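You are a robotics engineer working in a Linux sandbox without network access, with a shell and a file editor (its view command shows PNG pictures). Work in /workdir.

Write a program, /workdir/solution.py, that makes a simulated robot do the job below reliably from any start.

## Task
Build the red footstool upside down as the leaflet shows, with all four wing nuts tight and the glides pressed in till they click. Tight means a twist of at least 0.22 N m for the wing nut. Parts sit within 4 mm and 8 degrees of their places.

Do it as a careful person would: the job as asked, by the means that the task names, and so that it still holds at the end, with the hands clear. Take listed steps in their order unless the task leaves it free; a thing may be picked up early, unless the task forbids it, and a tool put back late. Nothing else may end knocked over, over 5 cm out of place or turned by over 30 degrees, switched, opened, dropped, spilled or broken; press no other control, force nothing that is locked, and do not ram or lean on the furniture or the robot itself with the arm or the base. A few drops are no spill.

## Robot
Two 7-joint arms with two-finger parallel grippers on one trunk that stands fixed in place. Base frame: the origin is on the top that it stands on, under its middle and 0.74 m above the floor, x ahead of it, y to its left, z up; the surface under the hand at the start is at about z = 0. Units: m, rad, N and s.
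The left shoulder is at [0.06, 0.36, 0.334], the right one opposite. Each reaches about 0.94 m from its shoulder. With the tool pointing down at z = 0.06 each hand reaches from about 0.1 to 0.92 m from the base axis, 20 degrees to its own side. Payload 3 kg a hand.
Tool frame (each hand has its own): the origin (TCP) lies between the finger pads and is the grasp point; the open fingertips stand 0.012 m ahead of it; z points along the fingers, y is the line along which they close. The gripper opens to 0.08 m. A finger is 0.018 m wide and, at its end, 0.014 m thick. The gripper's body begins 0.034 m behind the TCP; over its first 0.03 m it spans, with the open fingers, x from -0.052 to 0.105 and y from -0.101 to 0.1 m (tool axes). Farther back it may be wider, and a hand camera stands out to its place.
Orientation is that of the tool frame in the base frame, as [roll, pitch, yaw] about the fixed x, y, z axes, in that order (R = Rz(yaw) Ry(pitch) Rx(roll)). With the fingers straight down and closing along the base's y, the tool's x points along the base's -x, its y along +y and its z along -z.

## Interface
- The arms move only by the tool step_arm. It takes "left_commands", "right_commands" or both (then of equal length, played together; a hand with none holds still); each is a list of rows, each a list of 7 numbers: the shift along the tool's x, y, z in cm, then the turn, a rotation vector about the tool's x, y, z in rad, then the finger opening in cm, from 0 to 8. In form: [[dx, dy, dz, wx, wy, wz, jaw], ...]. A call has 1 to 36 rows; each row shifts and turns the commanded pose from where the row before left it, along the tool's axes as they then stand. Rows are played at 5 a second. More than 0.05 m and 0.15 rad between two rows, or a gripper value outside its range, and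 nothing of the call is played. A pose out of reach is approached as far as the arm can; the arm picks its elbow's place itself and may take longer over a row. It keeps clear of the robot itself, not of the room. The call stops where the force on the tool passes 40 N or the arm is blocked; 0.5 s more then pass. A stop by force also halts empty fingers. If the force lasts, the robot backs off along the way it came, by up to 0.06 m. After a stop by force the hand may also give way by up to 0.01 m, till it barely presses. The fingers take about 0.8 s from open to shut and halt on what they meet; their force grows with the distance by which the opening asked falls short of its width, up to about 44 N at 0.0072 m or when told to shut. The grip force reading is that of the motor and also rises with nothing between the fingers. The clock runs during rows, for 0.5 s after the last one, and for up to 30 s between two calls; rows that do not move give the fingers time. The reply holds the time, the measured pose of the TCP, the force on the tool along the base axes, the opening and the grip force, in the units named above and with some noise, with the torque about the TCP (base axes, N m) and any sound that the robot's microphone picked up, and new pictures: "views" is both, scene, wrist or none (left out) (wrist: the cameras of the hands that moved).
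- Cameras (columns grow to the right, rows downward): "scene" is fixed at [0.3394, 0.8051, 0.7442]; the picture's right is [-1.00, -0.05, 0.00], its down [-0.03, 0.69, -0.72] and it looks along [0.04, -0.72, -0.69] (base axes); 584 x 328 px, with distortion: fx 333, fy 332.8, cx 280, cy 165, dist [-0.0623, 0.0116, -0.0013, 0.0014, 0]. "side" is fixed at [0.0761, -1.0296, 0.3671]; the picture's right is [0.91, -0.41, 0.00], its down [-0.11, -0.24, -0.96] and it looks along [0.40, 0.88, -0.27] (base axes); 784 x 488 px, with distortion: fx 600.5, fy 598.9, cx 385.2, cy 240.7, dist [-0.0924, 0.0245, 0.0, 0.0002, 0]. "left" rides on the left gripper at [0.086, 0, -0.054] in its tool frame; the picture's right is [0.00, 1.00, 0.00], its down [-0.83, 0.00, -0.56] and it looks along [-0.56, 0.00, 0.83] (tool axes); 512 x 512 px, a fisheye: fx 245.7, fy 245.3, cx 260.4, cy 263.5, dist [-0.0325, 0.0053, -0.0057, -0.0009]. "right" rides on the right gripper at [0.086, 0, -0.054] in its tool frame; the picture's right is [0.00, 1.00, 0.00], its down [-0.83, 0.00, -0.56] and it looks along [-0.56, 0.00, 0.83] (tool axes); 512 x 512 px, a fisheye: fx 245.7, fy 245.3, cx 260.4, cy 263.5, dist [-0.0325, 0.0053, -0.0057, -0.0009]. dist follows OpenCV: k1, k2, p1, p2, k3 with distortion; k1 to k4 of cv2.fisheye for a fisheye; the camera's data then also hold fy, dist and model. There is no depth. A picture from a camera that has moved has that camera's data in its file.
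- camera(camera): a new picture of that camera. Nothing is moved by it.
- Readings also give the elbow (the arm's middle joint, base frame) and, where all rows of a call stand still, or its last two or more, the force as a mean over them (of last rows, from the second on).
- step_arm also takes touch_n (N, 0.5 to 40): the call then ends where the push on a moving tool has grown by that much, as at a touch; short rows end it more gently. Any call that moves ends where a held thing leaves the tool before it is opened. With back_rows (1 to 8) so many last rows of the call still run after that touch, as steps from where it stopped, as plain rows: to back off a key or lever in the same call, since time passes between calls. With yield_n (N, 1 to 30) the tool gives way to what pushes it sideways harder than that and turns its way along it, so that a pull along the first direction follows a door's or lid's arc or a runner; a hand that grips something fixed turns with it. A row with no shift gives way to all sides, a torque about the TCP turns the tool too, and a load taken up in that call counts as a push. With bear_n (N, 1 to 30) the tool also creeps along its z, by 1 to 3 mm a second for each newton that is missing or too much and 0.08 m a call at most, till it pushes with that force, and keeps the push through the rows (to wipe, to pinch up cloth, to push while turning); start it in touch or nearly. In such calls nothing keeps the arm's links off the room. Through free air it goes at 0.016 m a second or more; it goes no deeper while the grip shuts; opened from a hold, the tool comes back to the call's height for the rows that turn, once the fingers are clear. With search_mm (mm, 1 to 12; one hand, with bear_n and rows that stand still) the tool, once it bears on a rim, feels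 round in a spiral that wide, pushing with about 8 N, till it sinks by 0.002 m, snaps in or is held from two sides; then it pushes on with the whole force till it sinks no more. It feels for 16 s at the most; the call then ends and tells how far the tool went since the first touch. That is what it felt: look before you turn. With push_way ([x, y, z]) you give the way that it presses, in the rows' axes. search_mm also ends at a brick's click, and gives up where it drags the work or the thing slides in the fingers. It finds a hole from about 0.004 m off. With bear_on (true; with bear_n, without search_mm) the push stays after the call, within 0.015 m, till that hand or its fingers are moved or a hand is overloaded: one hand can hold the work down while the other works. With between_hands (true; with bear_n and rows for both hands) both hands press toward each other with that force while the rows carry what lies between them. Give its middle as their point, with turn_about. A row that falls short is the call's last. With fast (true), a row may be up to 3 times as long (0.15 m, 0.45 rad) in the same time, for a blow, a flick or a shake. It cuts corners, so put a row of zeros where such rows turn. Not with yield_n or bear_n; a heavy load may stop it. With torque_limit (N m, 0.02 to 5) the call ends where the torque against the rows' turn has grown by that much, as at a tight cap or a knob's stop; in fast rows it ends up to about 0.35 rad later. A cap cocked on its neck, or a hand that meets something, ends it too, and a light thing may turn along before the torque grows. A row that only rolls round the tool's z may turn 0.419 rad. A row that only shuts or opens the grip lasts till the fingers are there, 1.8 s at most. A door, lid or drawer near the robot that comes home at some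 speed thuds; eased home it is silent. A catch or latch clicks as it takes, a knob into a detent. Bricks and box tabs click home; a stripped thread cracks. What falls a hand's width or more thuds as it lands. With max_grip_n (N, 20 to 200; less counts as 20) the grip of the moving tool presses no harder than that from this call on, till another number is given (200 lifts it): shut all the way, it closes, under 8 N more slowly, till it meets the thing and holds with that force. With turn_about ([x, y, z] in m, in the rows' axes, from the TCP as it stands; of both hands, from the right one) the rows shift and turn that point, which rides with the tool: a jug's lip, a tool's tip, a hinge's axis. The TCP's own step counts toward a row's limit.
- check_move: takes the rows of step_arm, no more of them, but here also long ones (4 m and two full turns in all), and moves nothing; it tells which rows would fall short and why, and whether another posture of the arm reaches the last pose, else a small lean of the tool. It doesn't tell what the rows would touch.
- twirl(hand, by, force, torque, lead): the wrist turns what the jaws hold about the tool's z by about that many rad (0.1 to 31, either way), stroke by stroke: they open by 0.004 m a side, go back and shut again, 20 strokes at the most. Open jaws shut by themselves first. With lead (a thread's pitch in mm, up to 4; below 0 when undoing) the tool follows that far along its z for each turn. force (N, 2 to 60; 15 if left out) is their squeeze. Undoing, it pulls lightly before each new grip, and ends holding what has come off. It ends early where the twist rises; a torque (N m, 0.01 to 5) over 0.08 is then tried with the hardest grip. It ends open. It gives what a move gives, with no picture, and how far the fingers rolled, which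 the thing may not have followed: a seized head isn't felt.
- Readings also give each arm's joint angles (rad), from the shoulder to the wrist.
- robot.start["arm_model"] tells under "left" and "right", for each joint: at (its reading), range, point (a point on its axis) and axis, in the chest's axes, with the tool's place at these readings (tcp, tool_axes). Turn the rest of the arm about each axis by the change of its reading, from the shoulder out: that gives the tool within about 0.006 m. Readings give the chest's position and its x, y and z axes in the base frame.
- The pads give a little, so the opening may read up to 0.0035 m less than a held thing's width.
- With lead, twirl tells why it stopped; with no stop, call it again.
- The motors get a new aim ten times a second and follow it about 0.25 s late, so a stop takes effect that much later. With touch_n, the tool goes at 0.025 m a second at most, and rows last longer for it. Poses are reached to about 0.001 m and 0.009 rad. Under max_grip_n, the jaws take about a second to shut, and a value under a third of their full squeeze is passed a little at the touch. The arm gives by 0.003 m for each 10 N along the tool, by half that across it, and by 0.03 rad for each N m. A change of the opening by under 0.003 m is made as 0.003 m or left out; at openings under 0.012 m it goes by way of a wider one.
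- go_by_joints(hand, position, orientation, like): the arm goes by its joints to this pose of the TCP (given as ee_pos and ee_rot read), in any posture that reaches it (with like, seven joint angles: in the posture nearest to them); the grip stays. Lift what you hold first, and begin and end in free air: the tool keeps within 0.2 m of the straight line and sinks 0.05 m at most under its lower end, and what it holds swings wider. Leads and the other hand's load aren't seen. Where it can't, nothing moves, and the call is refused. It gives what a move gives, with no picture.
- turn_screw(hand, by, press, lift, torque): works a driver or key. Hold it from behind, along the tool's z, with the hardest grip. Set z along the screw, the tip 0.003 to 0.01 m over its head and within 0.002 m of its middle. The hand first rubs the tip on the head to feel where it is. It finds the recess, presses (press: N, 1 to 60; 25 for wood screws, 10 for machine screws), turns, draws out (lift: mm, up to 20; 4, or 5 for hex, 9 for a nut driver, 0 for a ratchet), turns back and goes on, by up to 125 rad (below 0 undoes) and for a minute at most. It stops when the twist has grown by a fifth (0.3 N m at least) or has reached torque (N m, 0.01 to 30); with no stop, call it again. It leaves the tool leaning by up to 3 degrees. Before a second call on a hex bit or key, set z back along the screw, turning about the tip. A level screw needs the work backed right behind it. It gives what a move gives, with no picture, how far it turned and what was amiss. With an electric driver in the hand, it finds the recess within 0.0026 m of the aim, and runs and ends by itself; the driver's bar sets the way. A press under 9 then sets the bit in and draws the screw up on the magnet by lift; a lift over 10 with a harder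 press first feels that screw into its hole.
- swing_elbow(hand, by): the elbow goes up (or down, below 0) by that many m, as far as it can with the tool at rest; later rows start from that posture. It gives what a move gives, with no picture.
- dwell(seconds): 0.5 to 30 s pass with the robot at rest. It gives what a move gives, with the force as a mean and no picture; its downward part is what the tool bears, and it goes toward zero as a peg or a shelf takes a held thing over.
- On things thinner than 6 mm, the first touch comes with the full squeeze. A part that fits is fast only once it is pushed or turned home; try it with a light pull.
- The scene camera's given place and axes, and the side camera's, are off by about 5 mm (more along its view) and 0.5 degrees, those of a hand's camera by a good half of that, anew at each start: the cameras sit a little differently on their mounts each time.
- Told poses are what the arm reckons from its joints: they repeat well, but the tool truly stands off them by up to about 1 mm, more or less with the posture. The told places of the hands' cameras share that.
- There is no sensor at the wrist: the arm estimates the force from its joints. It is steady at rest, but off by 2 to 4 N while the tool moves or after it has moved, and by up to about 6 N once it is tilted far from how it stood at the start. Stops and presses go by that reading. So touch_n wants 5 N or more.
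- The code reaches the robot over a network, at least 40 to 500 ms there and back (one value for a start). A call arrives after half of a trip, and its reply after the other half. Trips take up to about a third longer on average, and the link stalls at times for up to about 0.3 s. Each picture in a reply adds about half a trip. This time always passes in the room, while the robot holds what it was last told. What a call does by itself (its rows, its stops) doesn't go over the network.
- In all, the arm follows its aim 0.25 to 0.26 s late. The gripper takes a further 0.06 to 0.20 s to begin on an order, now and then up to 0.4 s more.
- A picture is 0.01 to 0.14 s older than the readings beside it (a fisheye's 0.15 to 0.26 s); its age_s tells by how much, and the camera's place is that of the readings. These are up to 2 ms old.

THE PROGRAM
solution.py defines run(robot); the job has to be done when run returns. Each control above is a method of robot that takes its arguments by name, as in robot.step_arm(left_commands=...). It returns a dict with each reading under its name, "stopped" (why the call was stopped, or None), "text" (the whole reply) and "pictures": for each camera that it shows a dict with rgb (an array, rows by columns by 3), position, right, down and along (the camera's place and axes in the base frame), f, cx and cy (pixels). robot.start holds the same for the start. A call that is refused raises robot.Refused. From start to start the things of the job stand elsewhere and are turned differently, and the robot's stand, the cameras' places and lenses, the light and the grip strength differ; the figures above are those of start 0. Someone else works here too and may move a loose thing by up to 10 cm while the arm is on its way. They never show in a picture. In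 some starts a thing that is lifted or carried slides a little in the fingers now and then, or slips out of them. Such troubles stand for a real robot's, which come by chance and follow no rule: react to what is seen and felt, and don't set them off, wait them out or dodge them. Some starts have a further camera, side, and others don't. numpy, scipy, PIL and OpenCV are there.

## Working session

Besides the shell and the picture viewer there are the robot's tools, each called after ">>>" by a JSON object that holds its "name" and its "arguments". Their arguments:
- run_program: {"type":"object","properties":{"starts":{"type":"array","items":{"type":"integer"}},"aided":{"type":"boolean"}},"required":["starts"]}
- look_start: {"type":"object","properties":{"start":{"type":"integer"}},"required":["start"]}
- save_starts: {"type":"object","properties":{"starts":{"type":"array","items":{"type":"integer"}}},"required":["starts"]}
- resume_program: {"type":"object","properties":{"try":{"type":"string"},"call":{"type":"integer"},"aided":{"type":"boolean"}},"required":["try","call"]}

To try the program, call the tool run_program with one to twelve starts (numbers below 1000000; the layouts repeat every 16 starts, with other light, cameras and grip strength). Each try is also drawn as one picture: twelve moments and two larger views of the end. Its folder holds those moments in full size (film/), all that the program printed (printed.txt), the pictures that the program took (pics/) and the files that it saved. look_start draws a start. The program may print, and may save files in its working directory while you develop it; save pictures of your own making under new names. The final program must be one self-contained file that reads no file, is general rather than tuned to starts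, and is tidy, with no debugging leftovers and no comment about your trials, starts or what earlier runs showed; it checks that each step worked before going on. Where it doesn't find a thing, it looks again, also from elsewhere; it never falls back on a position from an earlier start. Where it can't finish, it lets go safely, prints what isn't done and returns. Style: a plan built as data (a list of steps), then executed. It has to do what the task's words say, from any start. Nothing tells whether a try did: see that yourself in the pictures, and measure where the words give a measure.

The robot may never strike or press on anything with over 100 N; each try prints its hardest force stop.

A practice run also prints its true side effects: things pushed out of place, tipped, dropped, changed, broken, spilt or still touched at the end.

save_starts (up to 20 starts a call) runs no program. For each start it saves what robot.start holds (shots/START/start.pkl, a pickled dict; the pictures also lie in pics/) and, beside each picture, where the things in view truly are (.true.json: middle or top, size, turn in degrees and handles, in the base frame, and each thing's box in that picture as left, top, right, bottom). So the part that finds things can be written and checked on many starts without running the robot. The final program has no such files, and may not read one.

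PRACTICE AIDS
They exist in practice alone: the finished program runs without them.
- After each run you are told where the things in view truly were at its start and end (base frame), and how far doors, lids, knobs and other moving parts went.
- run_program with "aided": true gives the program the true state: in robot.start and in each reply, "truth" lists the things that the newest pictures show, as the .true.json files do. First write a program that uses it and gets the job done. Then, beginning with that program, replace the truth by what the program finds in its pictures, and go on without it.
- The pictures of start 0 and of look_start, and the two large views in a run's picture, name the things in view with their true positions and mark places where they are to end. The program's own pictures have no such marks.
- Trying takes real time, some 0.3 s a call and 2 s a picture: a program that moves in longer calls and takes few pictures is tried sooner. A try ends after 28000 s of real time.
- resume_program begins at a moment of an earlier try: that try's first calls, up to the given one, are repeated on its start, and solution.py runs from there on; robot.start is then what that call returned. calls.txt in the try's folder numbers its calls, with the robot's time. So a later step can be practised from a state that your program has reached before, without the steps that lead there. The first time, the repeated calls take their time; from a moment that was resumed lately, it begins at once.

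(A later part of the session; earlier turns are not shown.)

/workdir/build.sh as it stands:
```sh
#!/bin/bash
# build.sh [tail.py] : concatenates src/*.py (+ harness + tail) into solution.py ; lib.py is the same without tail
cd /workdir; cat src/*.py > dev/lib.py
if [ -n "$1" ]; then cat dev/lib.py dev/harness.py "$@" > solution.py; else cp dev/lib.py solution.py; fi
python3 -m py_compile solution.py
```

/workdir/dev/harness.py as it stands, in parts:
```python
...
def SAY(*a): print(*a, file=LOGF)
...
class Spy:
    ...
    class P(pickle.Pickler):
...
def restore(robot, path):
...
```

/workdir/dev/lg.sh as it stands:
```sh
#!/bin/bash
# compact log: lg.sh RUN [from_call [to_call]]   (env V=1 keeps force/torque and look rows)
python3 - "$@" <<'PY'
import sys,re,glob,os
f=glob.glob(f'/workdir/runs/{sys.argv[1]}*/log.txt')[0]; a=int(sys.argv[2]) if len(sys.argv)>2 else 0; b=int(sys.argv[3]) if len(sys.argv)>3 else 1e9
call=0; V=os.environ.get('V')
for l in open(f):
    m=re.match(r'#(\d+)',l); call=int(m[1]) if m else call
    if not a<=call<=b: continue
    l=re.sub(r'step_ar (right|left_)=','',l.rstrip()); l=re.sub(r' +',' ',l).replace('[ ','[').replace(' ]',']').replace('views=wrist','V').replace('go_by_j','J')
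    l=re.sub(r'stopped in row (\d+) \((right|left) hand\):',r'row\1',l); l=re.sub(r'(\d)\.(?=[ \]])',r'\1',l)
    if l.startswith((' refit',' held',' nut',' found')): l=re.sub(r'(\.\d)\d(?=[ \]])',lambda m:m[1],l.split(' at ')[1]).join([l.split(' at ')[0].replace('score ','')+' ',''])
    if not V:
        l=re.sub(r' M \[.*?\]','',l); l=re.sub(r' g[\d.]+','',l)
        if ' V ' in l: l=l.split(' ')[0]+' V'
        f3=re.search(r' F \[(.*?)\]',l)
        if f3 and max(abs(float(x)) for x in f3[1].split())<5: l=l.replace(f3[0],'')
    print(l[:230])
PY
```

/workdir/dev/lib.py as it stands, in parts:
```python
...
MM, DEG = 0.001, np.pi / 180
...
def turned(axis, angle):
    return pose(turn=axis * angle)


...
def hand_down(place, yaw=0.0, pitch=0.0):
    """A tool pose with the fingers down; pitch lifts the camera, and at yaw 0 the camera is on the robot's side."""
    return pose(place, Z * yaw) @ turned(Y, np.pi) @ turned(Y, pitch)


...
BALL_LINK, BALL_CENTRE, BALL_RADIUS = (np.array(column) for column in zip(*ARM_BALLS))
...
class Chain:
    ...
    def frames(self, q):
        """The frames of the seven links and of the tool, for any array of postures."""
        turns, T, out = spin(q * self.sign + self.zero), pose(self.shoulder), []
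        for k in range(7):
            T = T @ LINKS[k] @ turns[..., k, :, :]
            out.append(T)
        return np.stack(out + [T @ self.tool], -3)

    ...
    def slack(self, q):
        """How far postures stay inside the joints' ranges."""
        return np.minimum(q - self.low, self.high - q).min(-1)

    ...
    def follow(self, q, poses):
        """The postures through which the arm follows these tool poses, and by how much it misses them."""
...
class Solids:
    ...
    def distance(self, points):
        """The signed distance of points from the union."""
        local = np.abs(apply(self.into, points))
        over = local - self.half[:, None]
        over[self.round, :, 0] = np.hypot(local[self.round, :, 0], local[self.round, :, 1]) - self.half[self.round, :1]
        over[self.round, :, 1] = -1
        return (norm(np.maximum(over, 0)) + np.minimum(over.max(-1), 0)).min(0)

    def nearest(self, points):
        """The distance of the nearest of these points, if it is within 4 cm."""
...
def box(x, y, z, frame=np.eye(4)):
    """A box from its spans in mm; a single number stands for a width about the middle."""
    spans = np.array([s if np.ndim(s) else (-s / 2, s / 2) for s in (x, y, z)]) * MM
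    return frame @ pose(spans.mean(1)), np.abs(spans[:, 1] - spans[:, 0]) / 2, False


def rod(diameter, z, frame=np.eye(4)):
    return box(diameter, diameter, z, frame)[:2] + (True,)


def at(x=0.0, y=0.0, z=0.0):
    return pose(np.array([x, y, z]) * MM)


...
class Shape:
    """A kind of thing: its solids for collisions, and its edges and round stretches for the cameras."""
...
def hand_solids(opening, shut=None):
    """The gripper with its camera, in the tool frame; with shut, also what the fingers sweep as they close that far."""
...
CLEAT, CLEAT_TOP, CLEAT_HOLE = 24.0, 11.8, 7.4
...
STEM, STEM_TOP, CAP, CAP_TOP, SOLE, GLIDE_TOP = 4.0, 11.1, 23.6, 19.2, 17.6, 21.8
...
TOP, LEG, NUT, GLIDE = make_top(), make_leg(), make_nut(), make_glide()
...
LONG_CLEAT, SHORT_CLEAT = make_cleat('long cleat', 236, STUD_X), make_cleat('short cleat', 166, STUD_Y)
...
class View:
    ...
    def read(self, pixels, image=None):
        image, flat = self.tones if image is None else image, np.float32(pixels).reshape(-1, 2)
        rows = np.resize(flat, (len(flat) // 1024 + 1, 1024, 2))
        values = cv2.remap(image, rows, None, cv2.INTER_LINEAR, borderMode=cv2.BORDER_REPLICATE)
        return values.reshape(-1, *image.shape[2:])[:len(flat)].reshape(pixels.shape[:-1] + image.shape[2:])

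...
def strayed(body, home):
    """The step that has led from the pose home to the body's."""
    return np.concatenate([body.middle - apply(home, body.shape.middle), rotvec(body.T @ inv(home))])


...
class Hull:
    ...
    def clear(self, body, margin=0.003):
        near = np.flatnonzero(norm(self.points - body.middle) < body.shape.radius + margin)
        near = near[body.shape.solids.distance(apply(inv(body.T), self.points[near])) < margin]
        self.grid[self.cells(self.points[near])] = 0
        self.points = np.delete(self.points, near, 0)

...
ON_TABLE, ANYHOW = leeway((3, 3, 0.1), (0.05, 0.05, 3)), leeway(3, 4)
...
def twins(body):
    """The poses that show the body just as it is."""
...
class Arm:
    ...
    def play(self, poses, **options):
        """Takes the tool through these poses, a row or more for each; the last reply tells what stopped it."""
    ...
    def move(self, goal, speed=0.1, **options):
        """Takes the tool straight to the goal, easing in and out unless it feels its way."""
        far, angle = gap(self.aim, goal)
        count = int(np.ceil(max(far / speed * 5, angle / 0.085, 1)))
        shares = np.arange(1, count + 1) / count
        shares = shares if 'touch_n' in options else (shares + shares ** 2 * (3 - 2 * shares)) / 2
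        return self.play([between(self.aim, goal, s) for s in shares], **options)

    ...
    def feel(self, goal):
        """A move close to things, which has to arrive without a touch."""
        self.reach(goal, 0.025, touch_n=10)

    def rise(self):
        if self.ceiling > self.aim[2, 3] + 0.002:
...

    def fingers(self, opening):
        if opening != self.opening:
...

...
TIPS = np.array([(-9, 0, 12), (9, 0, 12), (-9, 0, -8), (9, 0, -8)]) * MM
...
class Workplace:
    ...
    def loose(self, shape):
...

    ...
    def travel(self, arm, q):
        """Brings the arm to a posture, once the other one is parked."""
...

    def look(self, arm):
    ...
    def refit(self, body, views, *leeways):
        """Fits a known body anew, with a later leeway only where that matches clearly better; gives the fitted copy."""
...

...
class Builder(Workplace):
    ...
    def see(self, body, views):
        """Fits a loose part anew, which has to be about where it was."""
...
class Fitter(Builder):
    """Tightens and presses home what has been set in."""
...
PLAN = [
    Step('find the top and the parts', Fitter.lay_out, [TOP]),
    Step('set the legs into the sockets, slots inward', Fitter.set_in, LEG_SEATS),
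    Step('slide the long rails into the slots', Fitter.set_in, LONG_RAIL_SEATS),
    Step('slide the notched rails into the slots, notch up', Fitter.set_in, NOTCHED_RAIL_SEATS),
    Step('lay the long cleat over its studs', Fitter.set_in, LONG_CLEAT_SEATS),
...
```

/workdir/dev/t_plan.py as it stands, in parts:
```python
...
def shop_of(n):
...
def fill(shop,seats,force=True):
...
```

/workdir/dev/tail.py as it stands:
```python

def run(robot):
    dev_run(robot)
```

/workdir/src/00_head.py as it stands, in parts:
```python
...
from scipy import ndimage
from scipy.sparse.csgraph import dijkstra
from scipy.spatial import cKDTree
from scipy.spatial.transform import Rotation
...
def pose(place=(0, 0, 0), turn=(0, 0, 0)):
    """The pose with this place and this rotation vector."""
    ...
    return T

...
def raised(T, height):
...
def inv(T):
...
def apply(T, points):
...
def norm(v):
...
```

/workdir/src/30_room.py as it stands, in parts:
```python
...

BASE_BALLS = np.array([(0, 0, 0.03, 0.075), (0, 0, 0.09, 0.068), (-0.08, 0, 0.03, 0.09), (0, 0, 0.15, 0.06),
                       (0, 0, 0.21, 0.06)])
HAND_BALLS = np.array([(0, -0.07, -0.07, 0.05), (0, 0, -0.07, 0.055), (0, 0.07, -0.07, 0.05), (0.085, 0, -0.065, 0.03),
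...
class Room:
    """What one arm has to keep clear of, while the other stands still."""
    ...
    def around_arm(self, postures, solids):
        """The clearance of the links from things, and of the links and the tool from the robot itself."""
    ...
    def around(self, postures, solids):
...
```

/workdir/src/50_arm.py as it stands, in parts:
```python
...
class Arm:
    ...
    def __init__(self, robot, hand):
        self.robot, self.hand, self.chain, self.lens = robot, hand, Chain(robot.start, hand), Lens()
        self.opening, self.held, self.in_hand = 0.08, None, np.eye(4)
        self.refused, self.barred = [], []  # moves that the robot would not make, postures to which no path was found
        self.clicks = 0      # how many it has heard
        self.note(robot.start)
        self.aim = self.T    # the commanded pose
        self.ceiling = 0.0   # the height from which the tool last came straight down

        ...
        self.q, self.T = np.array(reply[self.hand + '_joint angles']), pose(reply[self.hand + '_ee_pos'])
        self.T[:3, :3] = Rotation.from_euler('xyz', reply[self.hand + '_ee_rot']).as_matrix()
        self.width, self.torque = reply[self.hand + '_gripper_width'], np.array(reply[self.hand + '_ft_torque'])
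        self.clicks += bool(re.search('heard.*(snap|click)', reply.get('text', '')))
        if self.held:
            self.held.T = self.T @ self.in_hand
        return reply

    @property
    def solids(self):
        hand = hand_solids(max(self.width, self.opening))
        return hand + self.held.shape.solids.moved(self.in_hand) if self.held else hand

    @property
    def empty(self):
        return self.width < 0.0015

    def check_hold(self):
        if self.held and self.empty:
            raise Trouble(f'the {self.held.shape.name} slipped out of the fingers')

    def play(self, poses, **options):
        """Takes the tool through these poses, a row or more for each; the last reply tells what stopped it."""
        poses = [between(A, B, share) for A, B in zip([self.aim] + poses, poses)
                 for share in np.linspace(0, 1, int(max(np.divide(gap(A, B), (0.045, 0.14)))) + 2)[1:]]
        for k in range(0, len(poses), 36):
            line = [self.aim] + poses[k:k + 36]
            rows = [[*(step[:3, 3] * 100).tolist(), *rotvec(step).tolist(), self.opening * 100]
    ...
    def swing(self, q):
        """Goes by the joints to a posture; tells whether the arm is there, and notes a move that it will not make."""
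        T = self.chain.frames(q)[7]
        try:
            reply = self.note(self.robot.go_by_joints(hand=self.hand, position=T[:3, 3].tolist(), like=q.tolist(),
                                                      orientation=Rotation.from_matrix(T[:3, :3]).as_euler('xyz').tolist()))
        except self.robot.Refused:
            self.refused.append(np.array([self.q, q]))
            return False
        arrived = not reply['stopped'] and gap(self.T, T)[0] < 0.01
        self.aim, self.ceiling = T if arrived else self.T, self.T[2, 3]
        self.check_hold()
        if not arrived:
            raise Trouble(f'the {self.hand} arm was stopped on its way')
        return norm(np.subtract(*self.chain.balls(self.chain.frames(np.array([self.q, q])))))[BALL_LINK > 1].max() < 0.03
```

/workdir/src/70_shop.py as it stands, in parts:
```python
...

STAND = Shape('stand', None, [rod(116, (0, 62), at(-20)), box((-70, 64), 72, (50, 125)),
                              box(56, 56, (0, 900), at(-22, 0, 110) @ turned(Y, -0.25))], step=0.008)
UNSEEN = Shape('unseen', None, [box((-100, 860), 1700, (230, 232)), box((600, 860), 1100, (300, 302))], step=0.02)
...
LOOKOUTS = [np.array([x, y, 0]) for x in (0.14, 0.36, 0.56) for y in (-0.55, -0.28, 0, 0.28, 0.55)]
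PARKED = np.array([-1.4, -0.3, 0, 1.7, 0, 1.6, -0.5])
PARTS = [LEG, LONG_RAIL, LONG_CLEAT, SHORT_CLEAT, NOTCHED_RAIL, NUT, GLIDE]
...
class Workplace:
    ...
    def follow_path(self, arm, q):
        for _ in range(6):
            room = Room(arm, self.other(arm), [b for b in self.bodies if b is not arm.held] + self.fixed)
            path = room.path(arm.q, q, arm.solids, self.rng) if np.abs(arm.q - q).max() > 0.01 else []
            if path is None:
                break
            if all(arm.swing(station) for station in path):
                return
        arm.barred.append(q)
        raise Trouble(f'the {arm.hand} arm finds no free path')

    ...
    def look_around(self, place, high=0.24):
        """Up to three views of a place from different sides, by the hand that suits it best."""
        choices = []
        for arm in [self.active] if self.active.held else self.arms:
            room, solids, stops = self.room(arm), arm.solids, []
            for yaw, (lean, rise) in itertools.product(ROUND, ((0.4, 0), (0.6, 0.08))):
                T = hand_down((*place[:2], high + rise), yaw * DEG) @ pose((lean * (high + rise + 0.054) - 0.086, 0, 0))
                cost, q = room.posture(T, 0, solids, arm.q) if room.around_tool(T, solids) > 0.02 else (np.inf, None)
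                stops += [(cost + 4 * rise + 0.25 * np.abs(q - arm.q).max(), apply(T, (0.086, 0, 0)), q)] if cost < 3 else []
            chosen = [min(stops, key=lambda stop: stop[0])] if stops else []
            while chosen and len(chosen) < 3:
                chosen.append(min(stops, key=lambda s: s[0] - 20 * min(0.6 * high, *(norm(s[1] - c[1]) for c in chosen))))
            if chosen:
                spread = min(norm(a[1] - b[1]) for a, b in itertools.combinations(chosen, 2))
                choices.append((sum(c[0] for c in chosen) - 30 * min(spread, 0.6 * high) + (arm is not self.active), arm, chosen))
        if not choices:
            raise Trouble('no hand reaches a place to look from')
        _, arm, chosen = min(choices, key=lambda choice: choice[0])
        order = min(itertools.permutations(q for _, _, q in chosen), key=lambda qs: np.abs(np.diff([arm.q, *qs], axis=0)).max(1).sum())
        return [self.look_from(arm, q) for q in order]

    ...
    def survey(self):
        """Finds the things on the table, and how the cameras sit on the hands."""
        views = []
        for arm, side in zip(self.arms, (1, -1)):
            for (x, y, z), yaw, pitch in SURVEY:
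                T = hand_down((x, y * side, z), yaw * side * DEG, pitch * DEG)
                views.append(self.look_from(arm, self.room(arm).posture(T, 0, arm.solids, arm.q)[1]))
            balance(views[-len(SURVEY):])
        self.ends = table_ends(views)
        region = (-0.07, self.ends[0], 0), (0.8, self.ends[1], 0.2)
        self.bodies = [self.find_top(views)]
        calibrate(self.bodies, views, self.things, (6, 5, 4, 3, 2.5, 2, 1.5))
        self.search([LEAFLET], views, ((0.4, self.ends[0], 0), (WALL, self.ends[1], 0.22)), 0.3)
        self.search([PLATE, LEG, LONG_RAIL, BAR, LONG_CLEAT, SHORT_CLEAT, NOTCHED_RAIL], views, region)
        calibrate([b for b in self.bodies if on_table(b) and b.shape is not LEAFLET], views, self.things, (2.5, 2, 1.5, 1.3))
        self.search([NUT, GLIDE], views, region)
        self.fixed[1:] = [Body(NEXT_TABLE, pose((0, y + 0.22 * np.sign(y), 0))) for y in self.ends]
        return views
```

```bash
cd /workdir && python3 - <<'EOF'
import re
p='src/70_shop.py'; s=open(p).read()
s=s.replace("""STAND = Shape('stand', None, [rod(116, (0, 62), at(-20)), box((-70, 64), 72, (50, 125)),
                              box(56, 56, (0, 900), at(-22, 0, 110) @ turned(Y, -0.25))], step=0.008)""",
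"""STAND = Shape('stand', None, [rod(108, (0, 64), at(-3)), rod(80, (64, 90), at(-3)), box((-105, 73), 56, (88, 112)),
                              box(56, 56, (0, 900), at(-3, 0, 105) @ turned(Y, -0.25))], step=0.008)""")
s=s.replace("PARKED = np.array([-1.4, -0.3, 0, 1.7, 0, 1.6, -0.5])","PARKED = np.array([1.05, -0.8, 0, 0.9, 0, 1.6, -0.5])")
open(p,'w').write(s)
p='src/30_room.py'; s=open(p).read()
s=s.replace("""BASE_BALLS = np.array([(0, 0, 0.03, 0.075), (0, 0, 0.09, 0.068), (-0.08, 0, 0.03, 0.09), (0, 0, 0.15, 0.06),
                       (0, 0, 0.21, 0.06)])""","""BASE_BALLS = np.array([(-0.08, 0, 0.03, 0.09), *((0, 0, z, 0.075) for z in (0.03, 0.07, 0.11, 0.15)), (0, 0, 0.21, 0.06)])""")
open(p,'w').write(s)
EOF
./build.sh dev/tail.py; cat > dev/t_path.py <<'EOF'
"""collects failing path queries"""
from t_plan import *
fails=[]
old=Room.path
def path(self,start,goal,solids,rng):
    t=time.time(); p=old(self,start,goal,solids,rng); stats.append((time.time()-t,None if p is None else len(p)))
    if p is None: fails.append((self,start,goal,solids))
    return p
Room.path=path; stats=[]
if __name__=='__main__':
  for n in map(int,sys.argv[1:]):
    shop=shop_of(n)
    for step in PLAN[1:]:
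        if step.action is Fitter.set_in:
            out=fill(shop,step.targets); bad=[o for o in out if '!!' in o]
            if bad: print(n,bad,flush=True)
    for room,a,b,solids in fails:
        F=room.chain.frames(np.array([a,b]))[:,7]
        print('  ',a.round(2),b.round(2),F[:,:3,3].round(2).tolist(),'room',room.around(np.array([a,b]),solids).round(3),room.around_arm(np.array([a,b]),solids).round(3))
    fails.clear()
  print('paths',len(stats),'time',np.mean([s[0] for s in stats]).round(2),np.bincount([s[1] or 0 for s in stats]))
EOF
cd dev; export OMP_NUM_THREADS=1; (timeout 550 python3 t_path.py 0 1 2 3 4 5 6 7 > /tmp/a.txt 2>&1 &) ; timeout 550 python3 t_path.py 8 9 10 11 12 13 14 15 > /tmp/b.txt 2>&1; sleep 5; cat /tmp/a.txt /tmp/b.txt
```

```text
0 ['!!the right arm finds no free path [[0.3, 0.44, -0.0]]']
   [ 1.35 -0.42 -0.86  2.5  -0.38  0.96 -3.14] [-2.15 -1.2  -2.67  0.97 -0.29  0.77 -0.57] [[0.45, -0.17, 0.28], [0.3, 0.44, 0.09]] room [0.027 0.003] [0.04  0.003]
1 ['!!no short cleat can be brought to its place [[0.19, -0.31, -0.0]]']
1 ['!!no glide can be brought to its place [[0.15, -0.0, -0.0]]', '!!no glide is to be seen []']
3 ['!!no leg can be brought to its place [[0.5, 0.1, 0.03]]']
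3 ['!!no short cleat can be brought to its place [[0.05, -0.21, 0.0]]']
5 ['!!the left arm finds no free path [[0.21, -0.09, -0.0]]']
5 ['!!the left arm finds no free path [[0.35, 0.15, 0.0], [0.21, 0.35, -0.0], [0.55, 0.04, 0.0], [0.36, 0.4, 0.0]]', '!!the left arm finds no free path [[0.21, 0.35, -0.0], [0.55, 0.04, 0.0], [0.36, 0.4, 0.0]]', '!!the left arm finds no free path [[0.55, 0.04, 0.0], [0.36, 0.4, 0.0]]', '!!the left arm finds no free path [[0.36, 0.4, 0.0]]']
   [ 1.41  0.15 -0.05  2.75  2.38 -0.2  -1.44] [ 0.68 -0.1   0.3   2.31  0.02  1.1  -3.23] [[0.2, 0.13, 0.08], [0.32, -0.02, 0.27]] room [0.009 0.04 ] [0.009 0.04 ]
   [ 1.41  0.15 -0.05  2.75  2.38 -0.2  -1.44] [-0.35  0.81  0.96  2.02 -0.93  0.83 -1.88] [[0.2, 0.13, 0.08], [0.55, 0.04, 0.09]] room [0.009 0.036] [0.009 0.036]
   [ 1.41  0.15 -0.05  2.75  2.38 -0.2  -1.44] [-0.63  1.55  1.48  1.98 -1.59  1.48 -1.7 ] [[0.2, 0.13, 0.08], [0.55, 0.04, 0.09]] room [0.009 0.036] [0.009 0.036]
   [ 1.41  0.15 -0.05  2.75  2.38 -0.2  -1.44] [ 0.36  0.3  -0.61  2.51 -2.72 -0.42  0.82] [[0.2, 0.13, 0.08], [0.36, 0.4, 0.09]] room [0.009 0.04 ] [0.009 0.04 ]
   [ 1.41  0.15 -0.05  2.75  2.38 -0.2  -1.44] [-1.96  1.29  1.49  2.8  -1.44  1.42 -2.47] [[0.2, 0.13, 0.08], [0.36, 0.4, 0.09]] room [0.009 0.04 ] [0.009 0.04 ]
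6 ['!!no short cleat can be brought to its place [[0.22, -0.39, -0.0]]']
6 ['!!no wing nut can be brought to its place [[0.16, 0.3, -0.0], [0.14, 0.02, -0.0]]', '!!no wing nut can be brought to its place [[0.14, 0.02, -0.0]]']
6 ['!!no glide can be brought to its place [[0.24, 0.34, 0.02]]']
7 ['!!the left arm finds no free path [[0.46, 0.26, 0.0], [0.21, 0.25, 0.0], [0.09, 0.12, -0.0]]', '!!the right arm finds no free path [[0.21, 0.25, 0.0]]']
   [ 0.41  0.03  0.4   2.17 -0.02  0.94 -3.06] [ 2.13  0.21 -0.81  2.68 -2.69 -0.35 -1.6 ] [[0.43, -0.03, 0.28], [0.09, 0.12, 0.09]] room [0.027 0.012] [0.04 0.04]
   [ 2.24  0.42 -1.16  1.95  0.44  1.06  1.62] [ 1.5   0.58 -0.18  1.93  0.16  0.65 -1.92] [[0.28, 0.19, 0.28], [0.21, 0.25, 0.09]] room [0.027 0.024] [0.04  0.024]
paths 307 time 0.26 [  8  37 219  40   3]
8 ['!!the right arm finds no free path [[0.55, 0.0, -0.0]]']
8 ['!!no wing nut can be brought to its place [[0.19, 0.35, -0.0]]']
   [ 1.97  0.97 -1.49  2.72  1.37  1.    0.71] [-0.75  0.67  1.72  2.2  -0.73  1.17 -3.33] [[0.41, -0.28, 0.11], [0.41, 0.01, 0.29]] room [0.028 0.018] [0.028 0.04 ]
9 ['!!no leg is to be seen []']
10 ['!!no short cleat can be brought to its place [[0.19, -0.29, 0.0]]']
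10 ['!!the left arm finds no free path [[0.1, -0.22, -0.0]]']
   [ 1.05 -0.8   0.    0.9   0.    1.6  -0.5 ] [ 1.11  0.63  0.53  1.95  2.16 -0.19 -2.5 ] [[0.06, 0.36, 1.06], [0.1, -0.22, 0.08]] room [0.04  0.015] [0.04  0.015]
11 ['!!the left arm finds no free path [[0.18, 0.3, 0.0]]']
   [ 2.47  0.43 -1.11  2.7  -0.2   0.27  1.82] [-0.8   0.4   1.72  2.25 -0.5   1.45 -3.19] [[0.22, -0.01, 0.08], [0.37, 0.07, 0.26]] room [0.018 0.04 ] [0.04 0.04]
12 ['!!no leg can be brought to its place [[0.44, 0.25, 0.03]]']
12 ['!!the left arm finds no free path [[0.48, -0.24, 0.0]]']
12 ['!!the left arm finds no free path [[0.18, 0.39, -0.0], [0.34, 0.53, 0.0], [0.4, 0.49, -0.0], [0.48, 0.48, -0.0]]', '!!the left arm finds no free path [[0.34, 0.53, 0.0], [0.4, 0.49, -0.0], [0.48, 0.48, -0.0]]', '!!the left arm finds no free path [[0.4, 0.49, -0.0], [0.48, 0.48, -0.0]]', '!!the left arm finds no free path [[0.48, 0.48, -0.0]]']
12 ['!!the left arm finds no free path [[0.07, 0.15, 0.0], [0.25, 0.58, 0.0], [0.49, 0.32, 0.0], [0.18, 0.27, 0.0]]', '!!the left arm finds no free path [[0.25, 0.58, 0.0], [0.49, 0.32, 0.0], [0.18, 0.27, 0.0]]', '!!no glide can be brought to its place [[0.18, 0.27, 0.0]]']
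   [ 1.42  0.44  0.31  2.25 -0.66  0.45 -1.58] [ 0.46  0.8   0.6   1.78 -0.84  0.66 -2.12] [[-0.04, -0.18, 0.08], [0.42, -0.21, 0.08]] room [-0.027  0.024] [-0.027  0.024]
   [ 1.42  0.44  0.31  2.25 -0.66  0.45 -1.58] [-0.25  0.22 -0.03  2.6   0.02  0.32  0.75] [[-0.04, -0.18, 0.08], [0.48, 0.48, 0.08]] room [0.006 0.04 ] [0.006 0.04 ]
   [ 1.42  0.44  0.31  2.25 -0.66  0.45 -1.58] [ 0.74  0.4  -0.89  2.55  0.77  0.45  0.22] [[-0.04, -0.18, 0.08], [0.48, 0.48, 0.08]] room [0.006 0.04 ] [0.006 0.04 ]
   [ 1.42  0.44  0.31  2.25 -0.66  0.45 -1.58] [-1.43  0.47  1.    2.54 -0.9   0.51  1.4 ] [[-0.04, -0.18, 0.08], [0.48, 0.48, 0.08]] room [0.006 0.04 ] [0.006 0.04 ]
   [ 1.42  0.44  0.31  2.25 -0.66  0.45 -1.58] [ 1.71 -0.47 -2.14  2.54 -0.9   0.51  1.4 ] [[-0.04, -0.18, 0.08], [0.48, 0.48, 0.08]] room [0.006 0.04 ] [0.006 0.04 ]
   [ 1.42  0.44  0.31  2.25 -0.66  0.45 -1.58] [ 0.52  0.2  -0.39  2.61  0.22  0.36 -2.53] [[-0.04, -0.18, 0.08], [0.49, 0.32, 0.09]] room [0.006 0.04 ] [0.006 0.04 ]
   [ 1.42  0.44  0.31  2.25 -0.66  0.45 -1.58] [-1.09  0.44  1.05  2.55 -0.85  0.52 -1.77] [[-0.04, -0.18, 0.08], [0.49, 0.32, 0.09]] room [0.006 0.04 ] [0.006 0.04 ]
15 ['!!the left arm finds no free path [[-0.01, 0.15, -0.0]]']
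15 ['!!the right arm finds no free path [[0.6, 0.26, 0.0]]']
15 ['!!no wing nut can be brought to its place [[0.07, -0.06, 0.0], [0.14, -0.25, 0.0]]', '!!no wing nut can be brought to its place [[0.14, -0.25, 0.0]]']
15 ['!!the right arm finds no free path [[0.13, 0.01, 0.0], [0.04, -0.08, -0.0]]']
   [ 1.05 -0.8   0.    0.9   0.    1.6  -0.5 ] [ 2.07 -0.59  0.19  2.91 -0.38  1.35 -0.6 ] [[0.06, 0.36, 1.06], [-0.01, 0.15, 0.23]] room [0.04  0.004] [0.04 0.04]
   [ 0.69  0.84 -1.48  2.89  1.12  1.48 -0.38] [ 1.35  0.96 -0.48  1.7   0.33 -0.06 -2.82] [[0.18, -0.49, 0.08], [0.54, 0.23, 0.08]] room [0.014 0.04 ] [0.014 0.04 ]
   [ 0.9  -0.18 -0.03  2.41 -0.01  0.91  1.47] [ 0.08  0.29  1.15  2.78 -2.55 -0.05  1.56] [[0.36, -0.01, 0.28], [0.04, -0.08, 0.09]] room [0.027 0.015] [0.04  0.015]
paths 302 time 0.31 [ 13  18 216  52   3]
```

```bash
cd /workdir && cp -r src src_old_1010 && cat > src/30_room.py <<'EOF'


# ---------------------------------------------------------------- clearances and paths

BASE_BALLS = np.array([(-0.08, 0, 0.03, 0.09), *((0, 0, z, 0.075) for z in (0.03, 0.07, 0.11, 0.15)), (0, 0, 0.21, 0.06)])
HAND_BALLS = np.array([(0, -0.07, -0.07, 0.05), (0, 0, -0.07, 0.055), (0, 0.07, -0.07, 0.05), (0.085, 0, -0.065, 0.03),
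                       (0, -0.04, -0.01, 0.028), (0, 0.04, -0.01, 0.028)])
FAR = 0.04                              # clearances are told up to here
HAND_MARGIN, LINK_MARGIN = 0.027, 0.02  # the robot keeps that far from itself
WALL = 0.86


class Room:
    """What one arm has to keep clear of, while the other stands still."""

    def __init__(self, arm, other, bodies):
        self.chain, self.barred = arm.chain, arm.barred
        clouds = [apply(b.T, b.shape.cloud) for b in bodies]
        self.bodies, self.clouds = bodies, clouds
        self.lows, self.highs = np.array([c.min(0) for c in clouds]), np.array([c.max(0) for c in clouds])
        self.tree = cKDTree(np.concatenate(clouds), balanced_tree=False)
        frames = other.chain.frames(other.q)
        bases = [BASE_BALLS[:, :3] + a.chain.shoulder * (1, 1, 0) for a in (arm, other)]
        self.balls = np.concatenate(bases + [other.chain.balls(frames), apply(frames[7], HAND_BALLS[:, :3])])
        self.radii = np.concatenate([BASE_BALLS[:, 3], BASE_BALLS[:, 3], BALL_RADIUS, HAND_BALLS[:, 3]])

    def around_tool(self, T, solids, but=(), table=0.0):
        """The clearance of solids that ride on the tool from all things but some, and from the table, eased by table."""
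        corners = apply(T, solids.corners)
        low, high = corners.min(0), corners.max(0)
        least = min(FAR, low[2] + table, WALL - high[0])
        near = np.flatnonzero(((self.lows < high + FAR) & (self.highs > low - FAR)).all(1))
        near = [self.clouds[k] for k in near if self.bodies[k] not in but]
        return min(least, solids.nearest(apply(inv(T), np.concatenate(near)))) if near else least

    def around_arm(self, postures, hand, load=None):
        """The clearance of the links from things, and of the links, the hand and its load from the robot itself."""
        frames = self.chain.frames(postures)
        balls, tools = self.chain.balls(frames), inv(frames[:, 7])
        moving, near_end, far_end = BALL_LINK > 1, BALL_LINK < 2, BALL_LINK > 3
        things = self.tree.query(balls[:, moving], distance_upper_bound=0.07 + FAR)[0]
        things = np.minimum(things, np.minimum(balls[:, moving, 2], WALL - balls[:, moving, 0])) - BALL_RADIUS[moving]
        fixed = np.concatenate([np.broadcast_to(self.balls, (len(balls),) + self.balls.shape), balls[:, near_end]], 1)
        radii = np.concatenate([self.radii, BALL_RADIUS[near_end]])
        far = norm(balls[:, far_end, None] - fixed[:, None]) - BALL_RADIUS[far_end, None] - radii
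        elbow = norm(balls[:, moving & ~far_end, None] - self.balls) - BALL_RADIUS[moving & ~far_end, None] - self.radii
        least = np.minimum(things.min(1), np.minimum(far.min((1, 2)), elbow.min((1, 2))) - LINK_MARGIN).clip(max=FAR)
        local = apply(tools, fixed)
        rows, columns = np.nonzero(norm(local) < 0.32)
        for solids, margin in [(hand, HAND_MARGIN)] + [(load, 0.0)] * bool(load):
            np.minimum.at(least, rows, solids.distance(local[rows, columns]) - radii[columns] - margin)
        return least

    def shaft(self, T, high, solids, but=()):
        """What the tightness of the tool's way straight down by high to T costs; at T itself it may all but touch."""
        least = FAR * (self.around_tool(T, solids, but, 0.008) > 0.0003)
        for height in np.linspace(0.006, high, int(high / 0.02) + 2):
            if least > 0.002:
                least = min(least, self.around_tool(raised(T, height), solids, but, 0.008))
        return 1.5 * max(0, 1 - least / 0.012) ** 2 if least > 0.002 else np.inf

    def posture(self, T, high, hand, near):
        """The cost of the best posture from which the tool goes straight down by high to T, and that posture."""
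        postures = self.chain.postures(T, 48)
        postures = postures[self.chain.slack(postures) > 0.06]
        if not len(postures):
            return np.inf, None
        costs = 0.6 * (1 - self.chain.slack(postures) / 0.5).clip(0) ** 2 + 0.1 * np.abs(postures[:, 2]) + 0.03 * norm(postures - near)
        costs += sum(2 * np.exp(-(norm(postures - q) / 0.8) ** 2) for q in self.barred)
        order = np.argsort(costs)
        order = np.concatenate([order[:12:2], order[12::max(1, len(order) // 10)]])
        way, miss = self.chain.follow(postures[order], [raised(T, h) for h in np.linspace(0, high, 5)])
        good = (miss < 0.001) & (self.chain.slack(way).min(1) > 0.05) & (np.abs(np.diff(way, axis=1)).max((1, 2)) < 0.2 + high)
        if not good.any():
            return np.inf, None
        way, costs = way[good], costs[order][good]
        room = self.around_arm(way[:, ::2].reshape(-1, 7), hand).reshape(-1, 3).min(1)
        costs += 1.5 * (1 - room / 0.03).clip(0) ** 2 + 0.6 * (1 - self.chain.slack(way).min(1) / 0.3).clip(0) ** 2
        costs[room < 0.002] = np.inf
        return costs.min(), way[costs.argmin(), -1]


class Passage:
    """The search for a way by the joints from one posture to another; its margins grow from what the ends allow."""
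    MARGINS, GROWTH = np.array([0.015, 0.03]), np.array([0.06, 0.12])  # of the arm and of the tool

    def __init__(self, room, start, goal, hand, load, rng):
        self.room, self.chain, self.hand, self.load, self.rng = room, room.chain, hand, load, rng
        self.ends, self.solids = np.array([start, goal]), hand + load if load else hand
        self.barred = [q for q in room.barred if norm(self.ends - q).min() > 0.3]
        tools = self.chain.frames(self.ends)[:, 7]
        self.corners = apply(tools, self.solids.corners)
        self.margins = np.column_stack([room.around_arm(self.ends, hand, load), [room.around_tool(T, self.solids) for T in tools]])

    def free_share(self, a, b):
        """The share of the way from posture a to b that is free."""
        frames = self.chain.frames(np.linspace(a, b, 9))
        marks = np.concatenate([apply(frames[:, 7], self.solids.corners), frames[:, :7, :3, 3]], 1)
        shares = np.linspace(0, 1, int(norm(np.diff(marks, axis=0)).sum(0).max() / 0.015) + 3)
        for first in range(1, len(shares), 16):
            postures = a + shares[first:first + 16, None] * (b - a)
            tools = self.chain.frames(postures)[:, 7]
            moved = norm(apply(tools, self.solids.corners)[:, None] - self.corners).max(-1)
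            needs = np.minimum((self.margins - 0.002 + moved[..., None] * self.GROWTH).min(1), self.MARGINS)
            arm_room = self.room.around_arm(postures, self.hand, self.load)
            for k, (q, T, need) in enumerate(zip(postures, tools, needs)):
                if arm_room[k] < need[0] or self.room.around_tool(T, self.solids) < need[1] \
                        or any(norm(q - barred) < 0.25 for barred in self.barred):
                    return shares[first + k - 1]
        return 1.0

    def aims(self):
        """Postures to head for: above the two ends and in the open, then at random."""
        out = []
        for q, other in (self.ends, self.ends[::-1]):
            T = self.chain.frames(q)[7]
            out_front = (self.chain.shoulder * (1, 0.5, 0) + 0.45 * X - T[:3, 3]) * (1, 1, 0)
            for height, share in itertools.product((0.08, 0.17, 0.28), (0, 0.5)):
                way = [pose((Z * height + out_front * share) * s) @ T for s in np.linspace(0.2, 1, 5)]
                out.append(self.chain.follow(q, way)[0][-1])
            out += [np.append(aim[:6], other[6]) for aim in out[-4:]]
        out = sorted(out + [(a + b) / 2 for a, b in zip(out[:6], out[10:16])], key=lambda q: norm(self.ends - q).sum())
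        out += [self.ends[0] + self.rng.uniform(-0.3, 1.3) * (self.ends[1] - self.ends[0]) + self.rng.normal(size=7) * 0.7
                for _ in range(400)]
        return np.clip(out, self.chain.low + 0.06, self.chain.high - 0.06)

    def grow(self, tree, aim):
        """Extends a tree, a list of paths from its root, towards a posture; gives the new path and whether it got there."""
        path = min(tree, key=lambda p: norm(p[-1] - aim))
        share = self.free_share(path[-1], aim)
        step = (aim - path[-1]) * (1 if share == 1 else 0.8 * share)
        if share == 1 or norm(step) > 0.05:
            tree += [path + [path[-1] + step * s] for s in (0.5, 1)]
            return tree[-1], share == 1
        return None, False

    def shortened(self, path):
        """The path without needless corners, the other way round."""
        path = [a + s * (b - a) for a, b in zip(path, path[1:]) for s in (0, 1 / 3, 2 / 3)] + path[-1:]
        kept = [len(path) - 1]
        while kept[-1]:
            kept.append(next((k for k in range(kept[-1] - 1) if self.free_share(path[kept[-1]], path[k]) == 1), kept[-1] - 1))
        return [path[k] for k in kept]

    def in_stages(self, a, b):
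        """The postures after a that lead to b in moves whose arcs are flat enough for the robot."""
        places = self.chain.frames(np.linspace(a, b, 15))[:, 7, :3, 3]
        if norm(places - np.linspace(places[0], places[-1], 15)).max() < 0.16 and places[:, 2].min() > places[[0, -1], 2].min() - 0.035:
            return [b]
        return self.in_stages(a, (a + b) / 2) + self.in_stages((a + b) / 2, b)

    def search(self):
        """The postures to go through, or None."""
        trees = [[[q]] for q in self.ends]
        if self.free_share(*self.ends) == 1:
            return self.in_stages(*self.ends)
        for aim, side in itertools.product(self.aims(), (0, 1)):
            one = self.grow(trees[side], aim)[0]
            other, joined = self.grow(trees[1 - side], one[-1]) if one else (None, False)
            if joined:
                path = self.shortened(self.shortened((one + other[-2::-1])[::1 - 2 * side]))
                return [q for a, b in zip(path, path[1:]) for q in self.in_stages(a, b)]
        return None
EOF
python3 - <<'EOF'
p='src/50_arm.py'; s=open(p).read()
s=s.replace("""        self.refused, self.barred = [], []  # moves that the robot would not make, postures to which no path was found
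""","""        self.barred = []     # postures that it could not get to
""")
s=s.replace("""    @property
    def solids(self):
        hand = hand_solids(max(self.width, self.opening))
        return hand + self.held.shape.solids.moved(self.in_hand) if self.held else hand
""","""    @property
    def gripper(self):
        return hand_solids(max(self.width, self.opening))

    @property
    def load(self):
        return self.held and self.held.shape.solids.moved(self.in_hand)

    @property
    def solids(self):
        return self.gripper + self.load if self.held else self.gripper
""")
s=s.replace("""tells whether the arm is there, and notes a move that it will not make.""","""tells whether the arm is there.""")
s=s.replace("""            self.refused.append(np.array([self.q, q]))
""","""            self.barred.append(q)
""")
open(p,'w').write(s)
p='src/70_shop.py'; s=open(p).read()
s=s.replace("path = room.path(arm.q, q, arm.solids, self.rng) if np.abs(arm.q - q).max() > 0.01 else []","path = Passage(room, arm.q, q, arm.gripper, arm.load, self.rng).search() if np.abs(arm.q - q).max() > 0.01 else []")
s=s.replace("room.posture(T, 0, solids, arm.q)","room.posture(T, 0, arm.gripper, arm.q)").replace("posture(T, 0, arm.solids, arm.q)","posture(T, 0, arm.gripper, arm.q)")
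open(p,'w').write(s)
p='src/00_head.py'; s=open(p).read()
s=s.replace("from scipy.sparse.csgraph import dijkstra\n","")
open(p,'w').write(s)
p='dev/t_path.py'; s=open(p).read()
s=s.replace("old=Room.path","old=Passage.search").replace("def path(self,start,goal,solids,rng):","def path(self):").replace("old(self,start,goal,solids,rng)","old(self)").replace("fails.append((self,start,goal,solids))","fails.append(self)").replace("Room.path=path","Passage.search=path")
s=s.replace("for room,a,b,solids in fails:","for P in fails:\n        room,(a,b)=P.room,P.ends").replace("'room',room.around(np.array([a,b]),solids).round(3),room.around_arm(np.array([a,b]),solids).round(3)","P.margins.round(3).tolist()")
s=s.replace("np.mean([s[0] for s in stats]).round(2)","np.percentile([s[0] for s in stats],[50,90,99,100]).round(2)")
open(p,'w').write(s)
EOF
cat > dev/both.sh <<'EOF'
#!/bin/bash
# both.sh script.py : runs it on the 16 layouts in two halves
cd /workdir/dev; export OMP_NUM_THREADS=1
timeout ${T:-570} python3 $1 0 1 2 3 4 5 6 7 > /tmp/a.txt 2>&1 & timeout ${T:-570} python3 $1 8 9 10 11 12 13 14 15 > /tmp/b.txt 2>&1; wait; cat /tmp/a.txt /tmp/b.txt
EOF
chmod +x dev/both.sh; ./build.sh dev/tail.py; time dev/both.sh t_path.py
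```

```text
1 ['!!no short cleat can be brought to its place [[0.19, -0.31, -0.0]]']
1 ['!!no glide can be brought to its place [[0.15, -0.0, -0.0]]', '!!no glide is to be seen []']
3 ['!!no leg can be brought to its place [[0.5, 0.1, 0.03]]']
3 ['!!no short cleat can be brought to its place [[0.05, -0.21, 0.0]]']
6 ['!!no wing nut can be brought to its place [[0.16, 0.3, -0.0], [0.14, 0.02, -0.0]]', '!!no wing nut can be brought to its place [[0.14, 0.02, -0.0]]']
6 ['!!no glide can be brought to its place [[0.24, 0.34, 0.02]]']
paths 324 time [0.19 0.73 1.71 2.51] [  0  31 205  67  18   1   2]
8 ['!!no wing nut can be brought to its place [[0.19, 0.35, -0.0]]']
9 ['!!no leg is to be seen []']
10 ['!!no short cleat can be brought to its place [[0.19, -0.29, 0.0]]']
11 ['!!the right arm finds no free path [[0.44, 0.19, 0.0], [0.18, 0.3, 0.0], [0.23, -0.01, 0.0]]']
   [-2.36 -1.23 -2.25  1.16 -0.74  1.1  -1.31] [ 1.04 -0.03 -0.09  2.35  0.11  0.67 -0.5 ] [[0.23, 0.38, 0.08], [0.36, 0.07, 0.26]] [[0.005, 0.04], [0.04, 0.04]]
12 ['!!no leg can be brought to its place [[0.44, 0.25, 0.03]]']
12 ['!!no wing nut can be brought to its place [[0.18, 0.39, -0.0]]']
12 ['!!no glide can be brought to its place [[0.18, 0.27, 0.0]]']
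15 ['!!no wing nut can be brought to its place [[0.07, -0.06, 0.0], [0.14, -0.25, 0.0]]', '!!no wing nut can be brought to its place [[0.14, -0.25, 0.0]]']
15 ['!!the right arm finds no free path [[0.13, 0.01, 0.0], [0.04, -0.08, -0.0]]']
   [ 0.9  -0.18 -0.03  2.41 -0.01  0.91  1.47] [ 0.08  0.29  1.15  2.78 -2.55 -0.05  1.56] [[0.36, -0.01, 0.28], [0.04, -0.08, 0.09]] [[0.04, 0.027], [0.023, 0.015]]
paths 320 time [0.25 0.85 3.68 6.26] [  2  11 191  78  26   5   5   1   0   1]
real	7m18.059s
user	13m28.200s
sys	0m1.472s
```

```bash
cd /workdir && cat > dev/t8.py <<'EOF'

def run(robot):
    try:
        shop, _ = restore(robot, '/workdir/runs/028_start14/s0_1.pkl')
        for a in shop.arms: a.barred = []
        def drag(body, top, shift, yaw, pitch, force, side=0):
            head = apply(body.T, (side, 0, top * MM))
            T = hand_down(head, yaw * DEG, pitch * DEG); T = raised(T, head[2] - apply(T, TIPS)[:, 2].min()); T = pose((head - apply(T, TIPS)[apply(T, TIPS)[:, 2].round(5) == apply(T, TIPS)[:, 2].round(5).min()].mean(0))) @ T
            _, arm, q = min(((*shop.room(a).posture(T, 0.065, hand_solids(0), a.q), a) for a in shop.arms), key=lambda c: c[0]) and min(((c, a, q) for a in shop.arms for c, q in [shop.room(a).posture(T, 0.065, hand_solids(0), a.q)]), key=lambda c: c[0])
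            arm.fingers(0); shop.travel(arm, q); shop.see(body, [shop.look(arm)]); before = body.T
            arm.feel(raised(T, 0.008)); arm.move(raised(T, -0.006), 0.005, touch_n=force)
            arm.play([arm.aim] * 3)
            arm.move(pose(shift) @ arm.aim, 0.02, touch_n=20); arm.play([arm.aim] * 3)
            arm.rise(); body.T = pose(shift) @ body.T
            seen = shop.refit(body, [shop.look(arm)], 2 * ON_TABLE, 5 * ON_TABLE); body.T = before
            alt = shop.refit(body, [shop.look(arm)], 2 * ON_TABLE); body.T = max(seen, alt, key=lambda b: b.score).T
            SAY('DRAG', body.shape.name, 'asked', np.array(shift) / MM, 'got', strayed(body, before)[:3] / MM, strayed(body, before)[3:] / DEG)
        c = shop.loose(SHORT_CLEAT)[0]; c.T = twins(c)[0]
        drag(c, CLEAT_TOP, (0.0, 0.05, 0), 180, 0, 6)
        drag(c, CLEAT_TOP, (0.03, -0.04, 0), 180, 0, 10, 0.04)
        drag(c, CLEAT_TOP, (-0.03, 0.0, 0), 180, -20, 6, -0.03)
        n = min(shop.loose(NUT), key=lambda b: norm(b.middle - (0.27, 0.45, 0)))
        drag(n, 21, (-0.01, 0.02, 0), 0, 0, 6)
        n = min(shop.loose(NUT), key=lambda b: norm(b.middle - (0.09, 0.13, 0)))
        drag(n, 21, (0.03, -0.02, 0), 180, 0, 6)
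        g = min(shop.loose(GLIDE), key=lambda b: norm(b.middle - (0.29, 0.52, 0)))
        drag(g, GLIDE_TOP, (0.0, 0.03, 0), 0, 0, 6)
    except Exception:
        SAY(traceback.format_exc())
EOF
./build.sh dev/t8.py
```

```text
(no output)
```

>>> {"name": "resume_program", "arguments": {"try": "028_start14", "call": 30}}

```text
start 14: the program ran to its end; ended at 98 s after 20 calls; force stops 0; side effects: none; picture: runs/029_start14/film.png
truly, at the start (base frame, m): padded footstool top middle [0.372, 0.005, 0.069], turned -89.0 degrees; turned leg middle [0.609, 0.327, 0.089], turned -161.0 degrees; turned leg middle [0.469, 0.434, 0.089], turned -169.0 degrees; turned leg middle [0.191, 0.445, 0.089], turned -25.0 degrees; turned leg middle [0.534, 0.182, 0.089], turned 85.0 degrees; long rail middle [0.448, -0.252, 0.024], turned -86.0 degrees; long rail middle [0.594, -0.323, 0.024], turned 127.0 degrees; notched rail middle [0.381, -0.293, 0.024], turned 107.0 degrees; notched rail middle [0.464, -0.419, 0.024], turned -63.0 degrees; long cleat middle [0.293, -0.279, 0.006], turned -101.0 degrees; short cleat middle [0.147, -0.157, 0.006], turned 84.0 degrees; wing nut middle [0.186, 0.263, 0.01], turned 135.0 degrees; wing nut middle [0.217, 0.011, 0.01], turned 76.0 degrees; wing nut middle [0.087, 0.128, 0.01], turned -35.0 degrees; wing nut middle [0.271, 0.453, 0.01], turned 169.0 degrees; floor glide middle [0.292, 0.52, 0.011], turned 50.0 degrees
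truly, at the end (base frame, m): padded footstool top middle [0.372, 0.005, 0.069], turned -89.0 degrees; turned leg middle [0.609, 0.327, 0.089], turned -161.0 degrees; turned leg middle [0.469, 0.434, 0.089], turned -169.0 degrees; turned leg middle [0.191, 0.445, 0.089], turned -25.0 degrees; turned leg middle [0.534, 0.182, 0.089], turned 85.0 degrees; long rail middle [0.448, -0.252, 0.024], turned -86.0 degrees; long rail middle [0.594, -0.323, 0.024], turned 127.0 degrees; notched rail middle [0.381, -0.293, 0.024], turned 107.0 degrees; notched rail middle [0.464, -0.419, 0.024], turned -63.0 degrees; long cleat middle [0.293, -0.279, 0.006], turned -101.0 degrees; short cleat middle [0.147, -0.154, 0.006], turned 84.0 degrees; wing nut middle [0.186, 0.263, 0.01], turned 135.0 degrees; wing nut middle [0.217, 0.011, 0.01], turned 76.0 degrees; wing nut middle [0.087, 0.128, 0.01], turned -35.0 degrees; wing nut middle [0.271, 0.453, 0.01], turned 169.0 degrees; floor glide middle [0.292, 0.52, 0.011], turned 50.0 degrees
```

```bash
cd /workdir && V=1 dev/lg.sh 029
```

```text
#31 t70.9 l 1 p [497.1 450.4 240.5] F [-0.9 1.7 1.4] M [-0.09 -0.04 -0.03] w0.0 g28.5
#32 t73.8 r J p [369.9 -419.5 901.1] F [-2.1 -0.1 -3.9] M [-0.26 -0.48 -0.16] w80.0 g0.1
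#33 t76.5 r J p [61.9 -357.4 1063.9] F [0 1.1 -2.5] M [0.03 -0.09 -0.06] w80.0 g0.0
#34 t79.1 l J p [390.5 -27.8 198.1] F [-0.5 1.7 0.4] M [-0.03 0.02 -0.15] w0.0 g28.4
#35 t80.8 l J p [146.6 -156.7 88.9] F [-0.4 0.4 -0.2] M [0.04 0 -0.03] w0.0 g27.6
#36 t81.8 l 2 V p [146.7 -156.6 88.9] F [-0.4 0.5 -0.2] M [0.03 -0.01 -0.01] w0.0 g28.0
 refit short cleat 0.85 [147.5 -157.2 0.0] yaw -96.5 tilt 0.0 moved [0.2 0.7 0.0] [-0 -0 0.1]
#37 t84.9 l 12 touch=10 p [147.1 -156.8 30.8] F [-1.2 0.9 1.1] M [-0.01 -0.11 -0.01] w0.0 g27.8
#38 t87.6 l 14 touch=6 p [146.8 -156.3 24.4] F [0.6 1.9 0.3] M [-0.12 0.14 0.02] w0.0 g28.0 row10 TOUCH
#39 t88.8 l 3 p [146.8 -156.3 24.4] F [0.7 1.7 0] M [-0.1 0.13 0.02] w0.0 g28.0
#40 t92.0 l 13 touch=20 p [147 -107.6 24.5] F [0.4 1.5 -0.2] M [-0.13 -0.03 -0.11] w0.0 g27.7
#41 t93.2 l 3 p [147 -107.5 24.4] F [0.3 1.1 -0.6] M [-0.06 -0.03 -0.12] w0.0 g27.6
#42 t94.8 l 5 p [146.8 -106.7 88.8] F [-1 1.3 -1.2] M [-0.08 -0.21 -0.1] w0.0 g28.0
#43 t95.8 l 2 V p [146.7 -106.8 88.5] F [-1 1.3 -1.2] M [-0.06 -0.19 -0.09] w0.0 g27.9
 refit short cleat 0.32 [152.4 -108.3 0.0] yaw -96.5 tilt 0.0 moved [0.5 4.9 0.0] [-0 -0 0]
#44 t97.0 l 2 V p [146.7 -106.9 88.5] F [-1 1.3 -1.2] M [-0.07 -0.21 -0.1] w0.0 g28.0
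 refit short cleat 0.89 [147.2 -154.4 0.0] yaw -96.4 tilt 0.0 moved [-2.7 -0.6 0.0] [-0 -0 0.0]
DRAG short cleat asked [0 50 0] got [-0.38 2.84 0.03] [-0 0 0.04]
#45 Joints REFUSED it found no way there; nothing moved [1.28 0.27 0.1 2.48 -0.07 0.4 -1.71] [1.39 0.43 0.03 2.18 -0.02 0.53 -1.7]
#46 Joints REFUSED it found no way there; nothing moved [1.28 0.27 0.1 2.48 -0.07 0.4 -1.71] [1.39 0.43 0.03 2.18 -0.02 0.53 -1.7]
#47 Joints REFUSED it found no way there; nothing moved [1.28 0.27 0.1 2.48 -0.07 0.4 -1.71] [1.39 0.43 0.03 2.18 -0.02 0.53 -1.7]
#48 Joints REFUSED it found no way there; nothing moved [1.28 0.27 0.1 2.48 -0.07 0.4 -1.71] [1.39 0.43 0.03 2.18 -0.02 0.53 -1.7]
#49 Joints REFUSED it found no way there; nothing moved [1.28 0.27 0.1 2.48 -0.07 0.4 -1.71] [1.39 0.43 0.03 2.18 -0.02 0.53 -1.7]
#50 Joints REFUSED it found no way there; nothing moved [1.28 0.27 0.1 2.48 -0.07 0.4 -1.71] [1.39 0.43 0.03 2.18 -0.02 0.53 -1.7]
!! TROUBLE the left arm finds no free path < <module> run drag travel follow_path
Traceback (most recent call last):
 File "solution.py", line 2261, in run
 drag(c, CLEAT_TOP, (0.03, -0.04, 0), 180, 0, 10, 0.04)
 ~~~~^^^^^^^^^^^^^^^^^^^^^^^^^^^^^^^^^^^^^^^^^^^^^^^^^^
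 File "solution.py", line 2251, in drag
 arm.fingers(0); shop.travel(arm, q); shop.see(body, [shop.look(arm)]); before = body.T
 ~~~~~~~~~~~^^^^^^^^
 File "solution.py", line 1556, in travel
 self.follow_path(arm, q)
 ~~~~~~~~~~~~~~~~^^^^^^^^
 File "solution.py", line 1549, in follow_path
 raise Trouble(f'the {arm.hand} arm finds no free path')
<run_path>.Trouble: the left arm finds no free path
```

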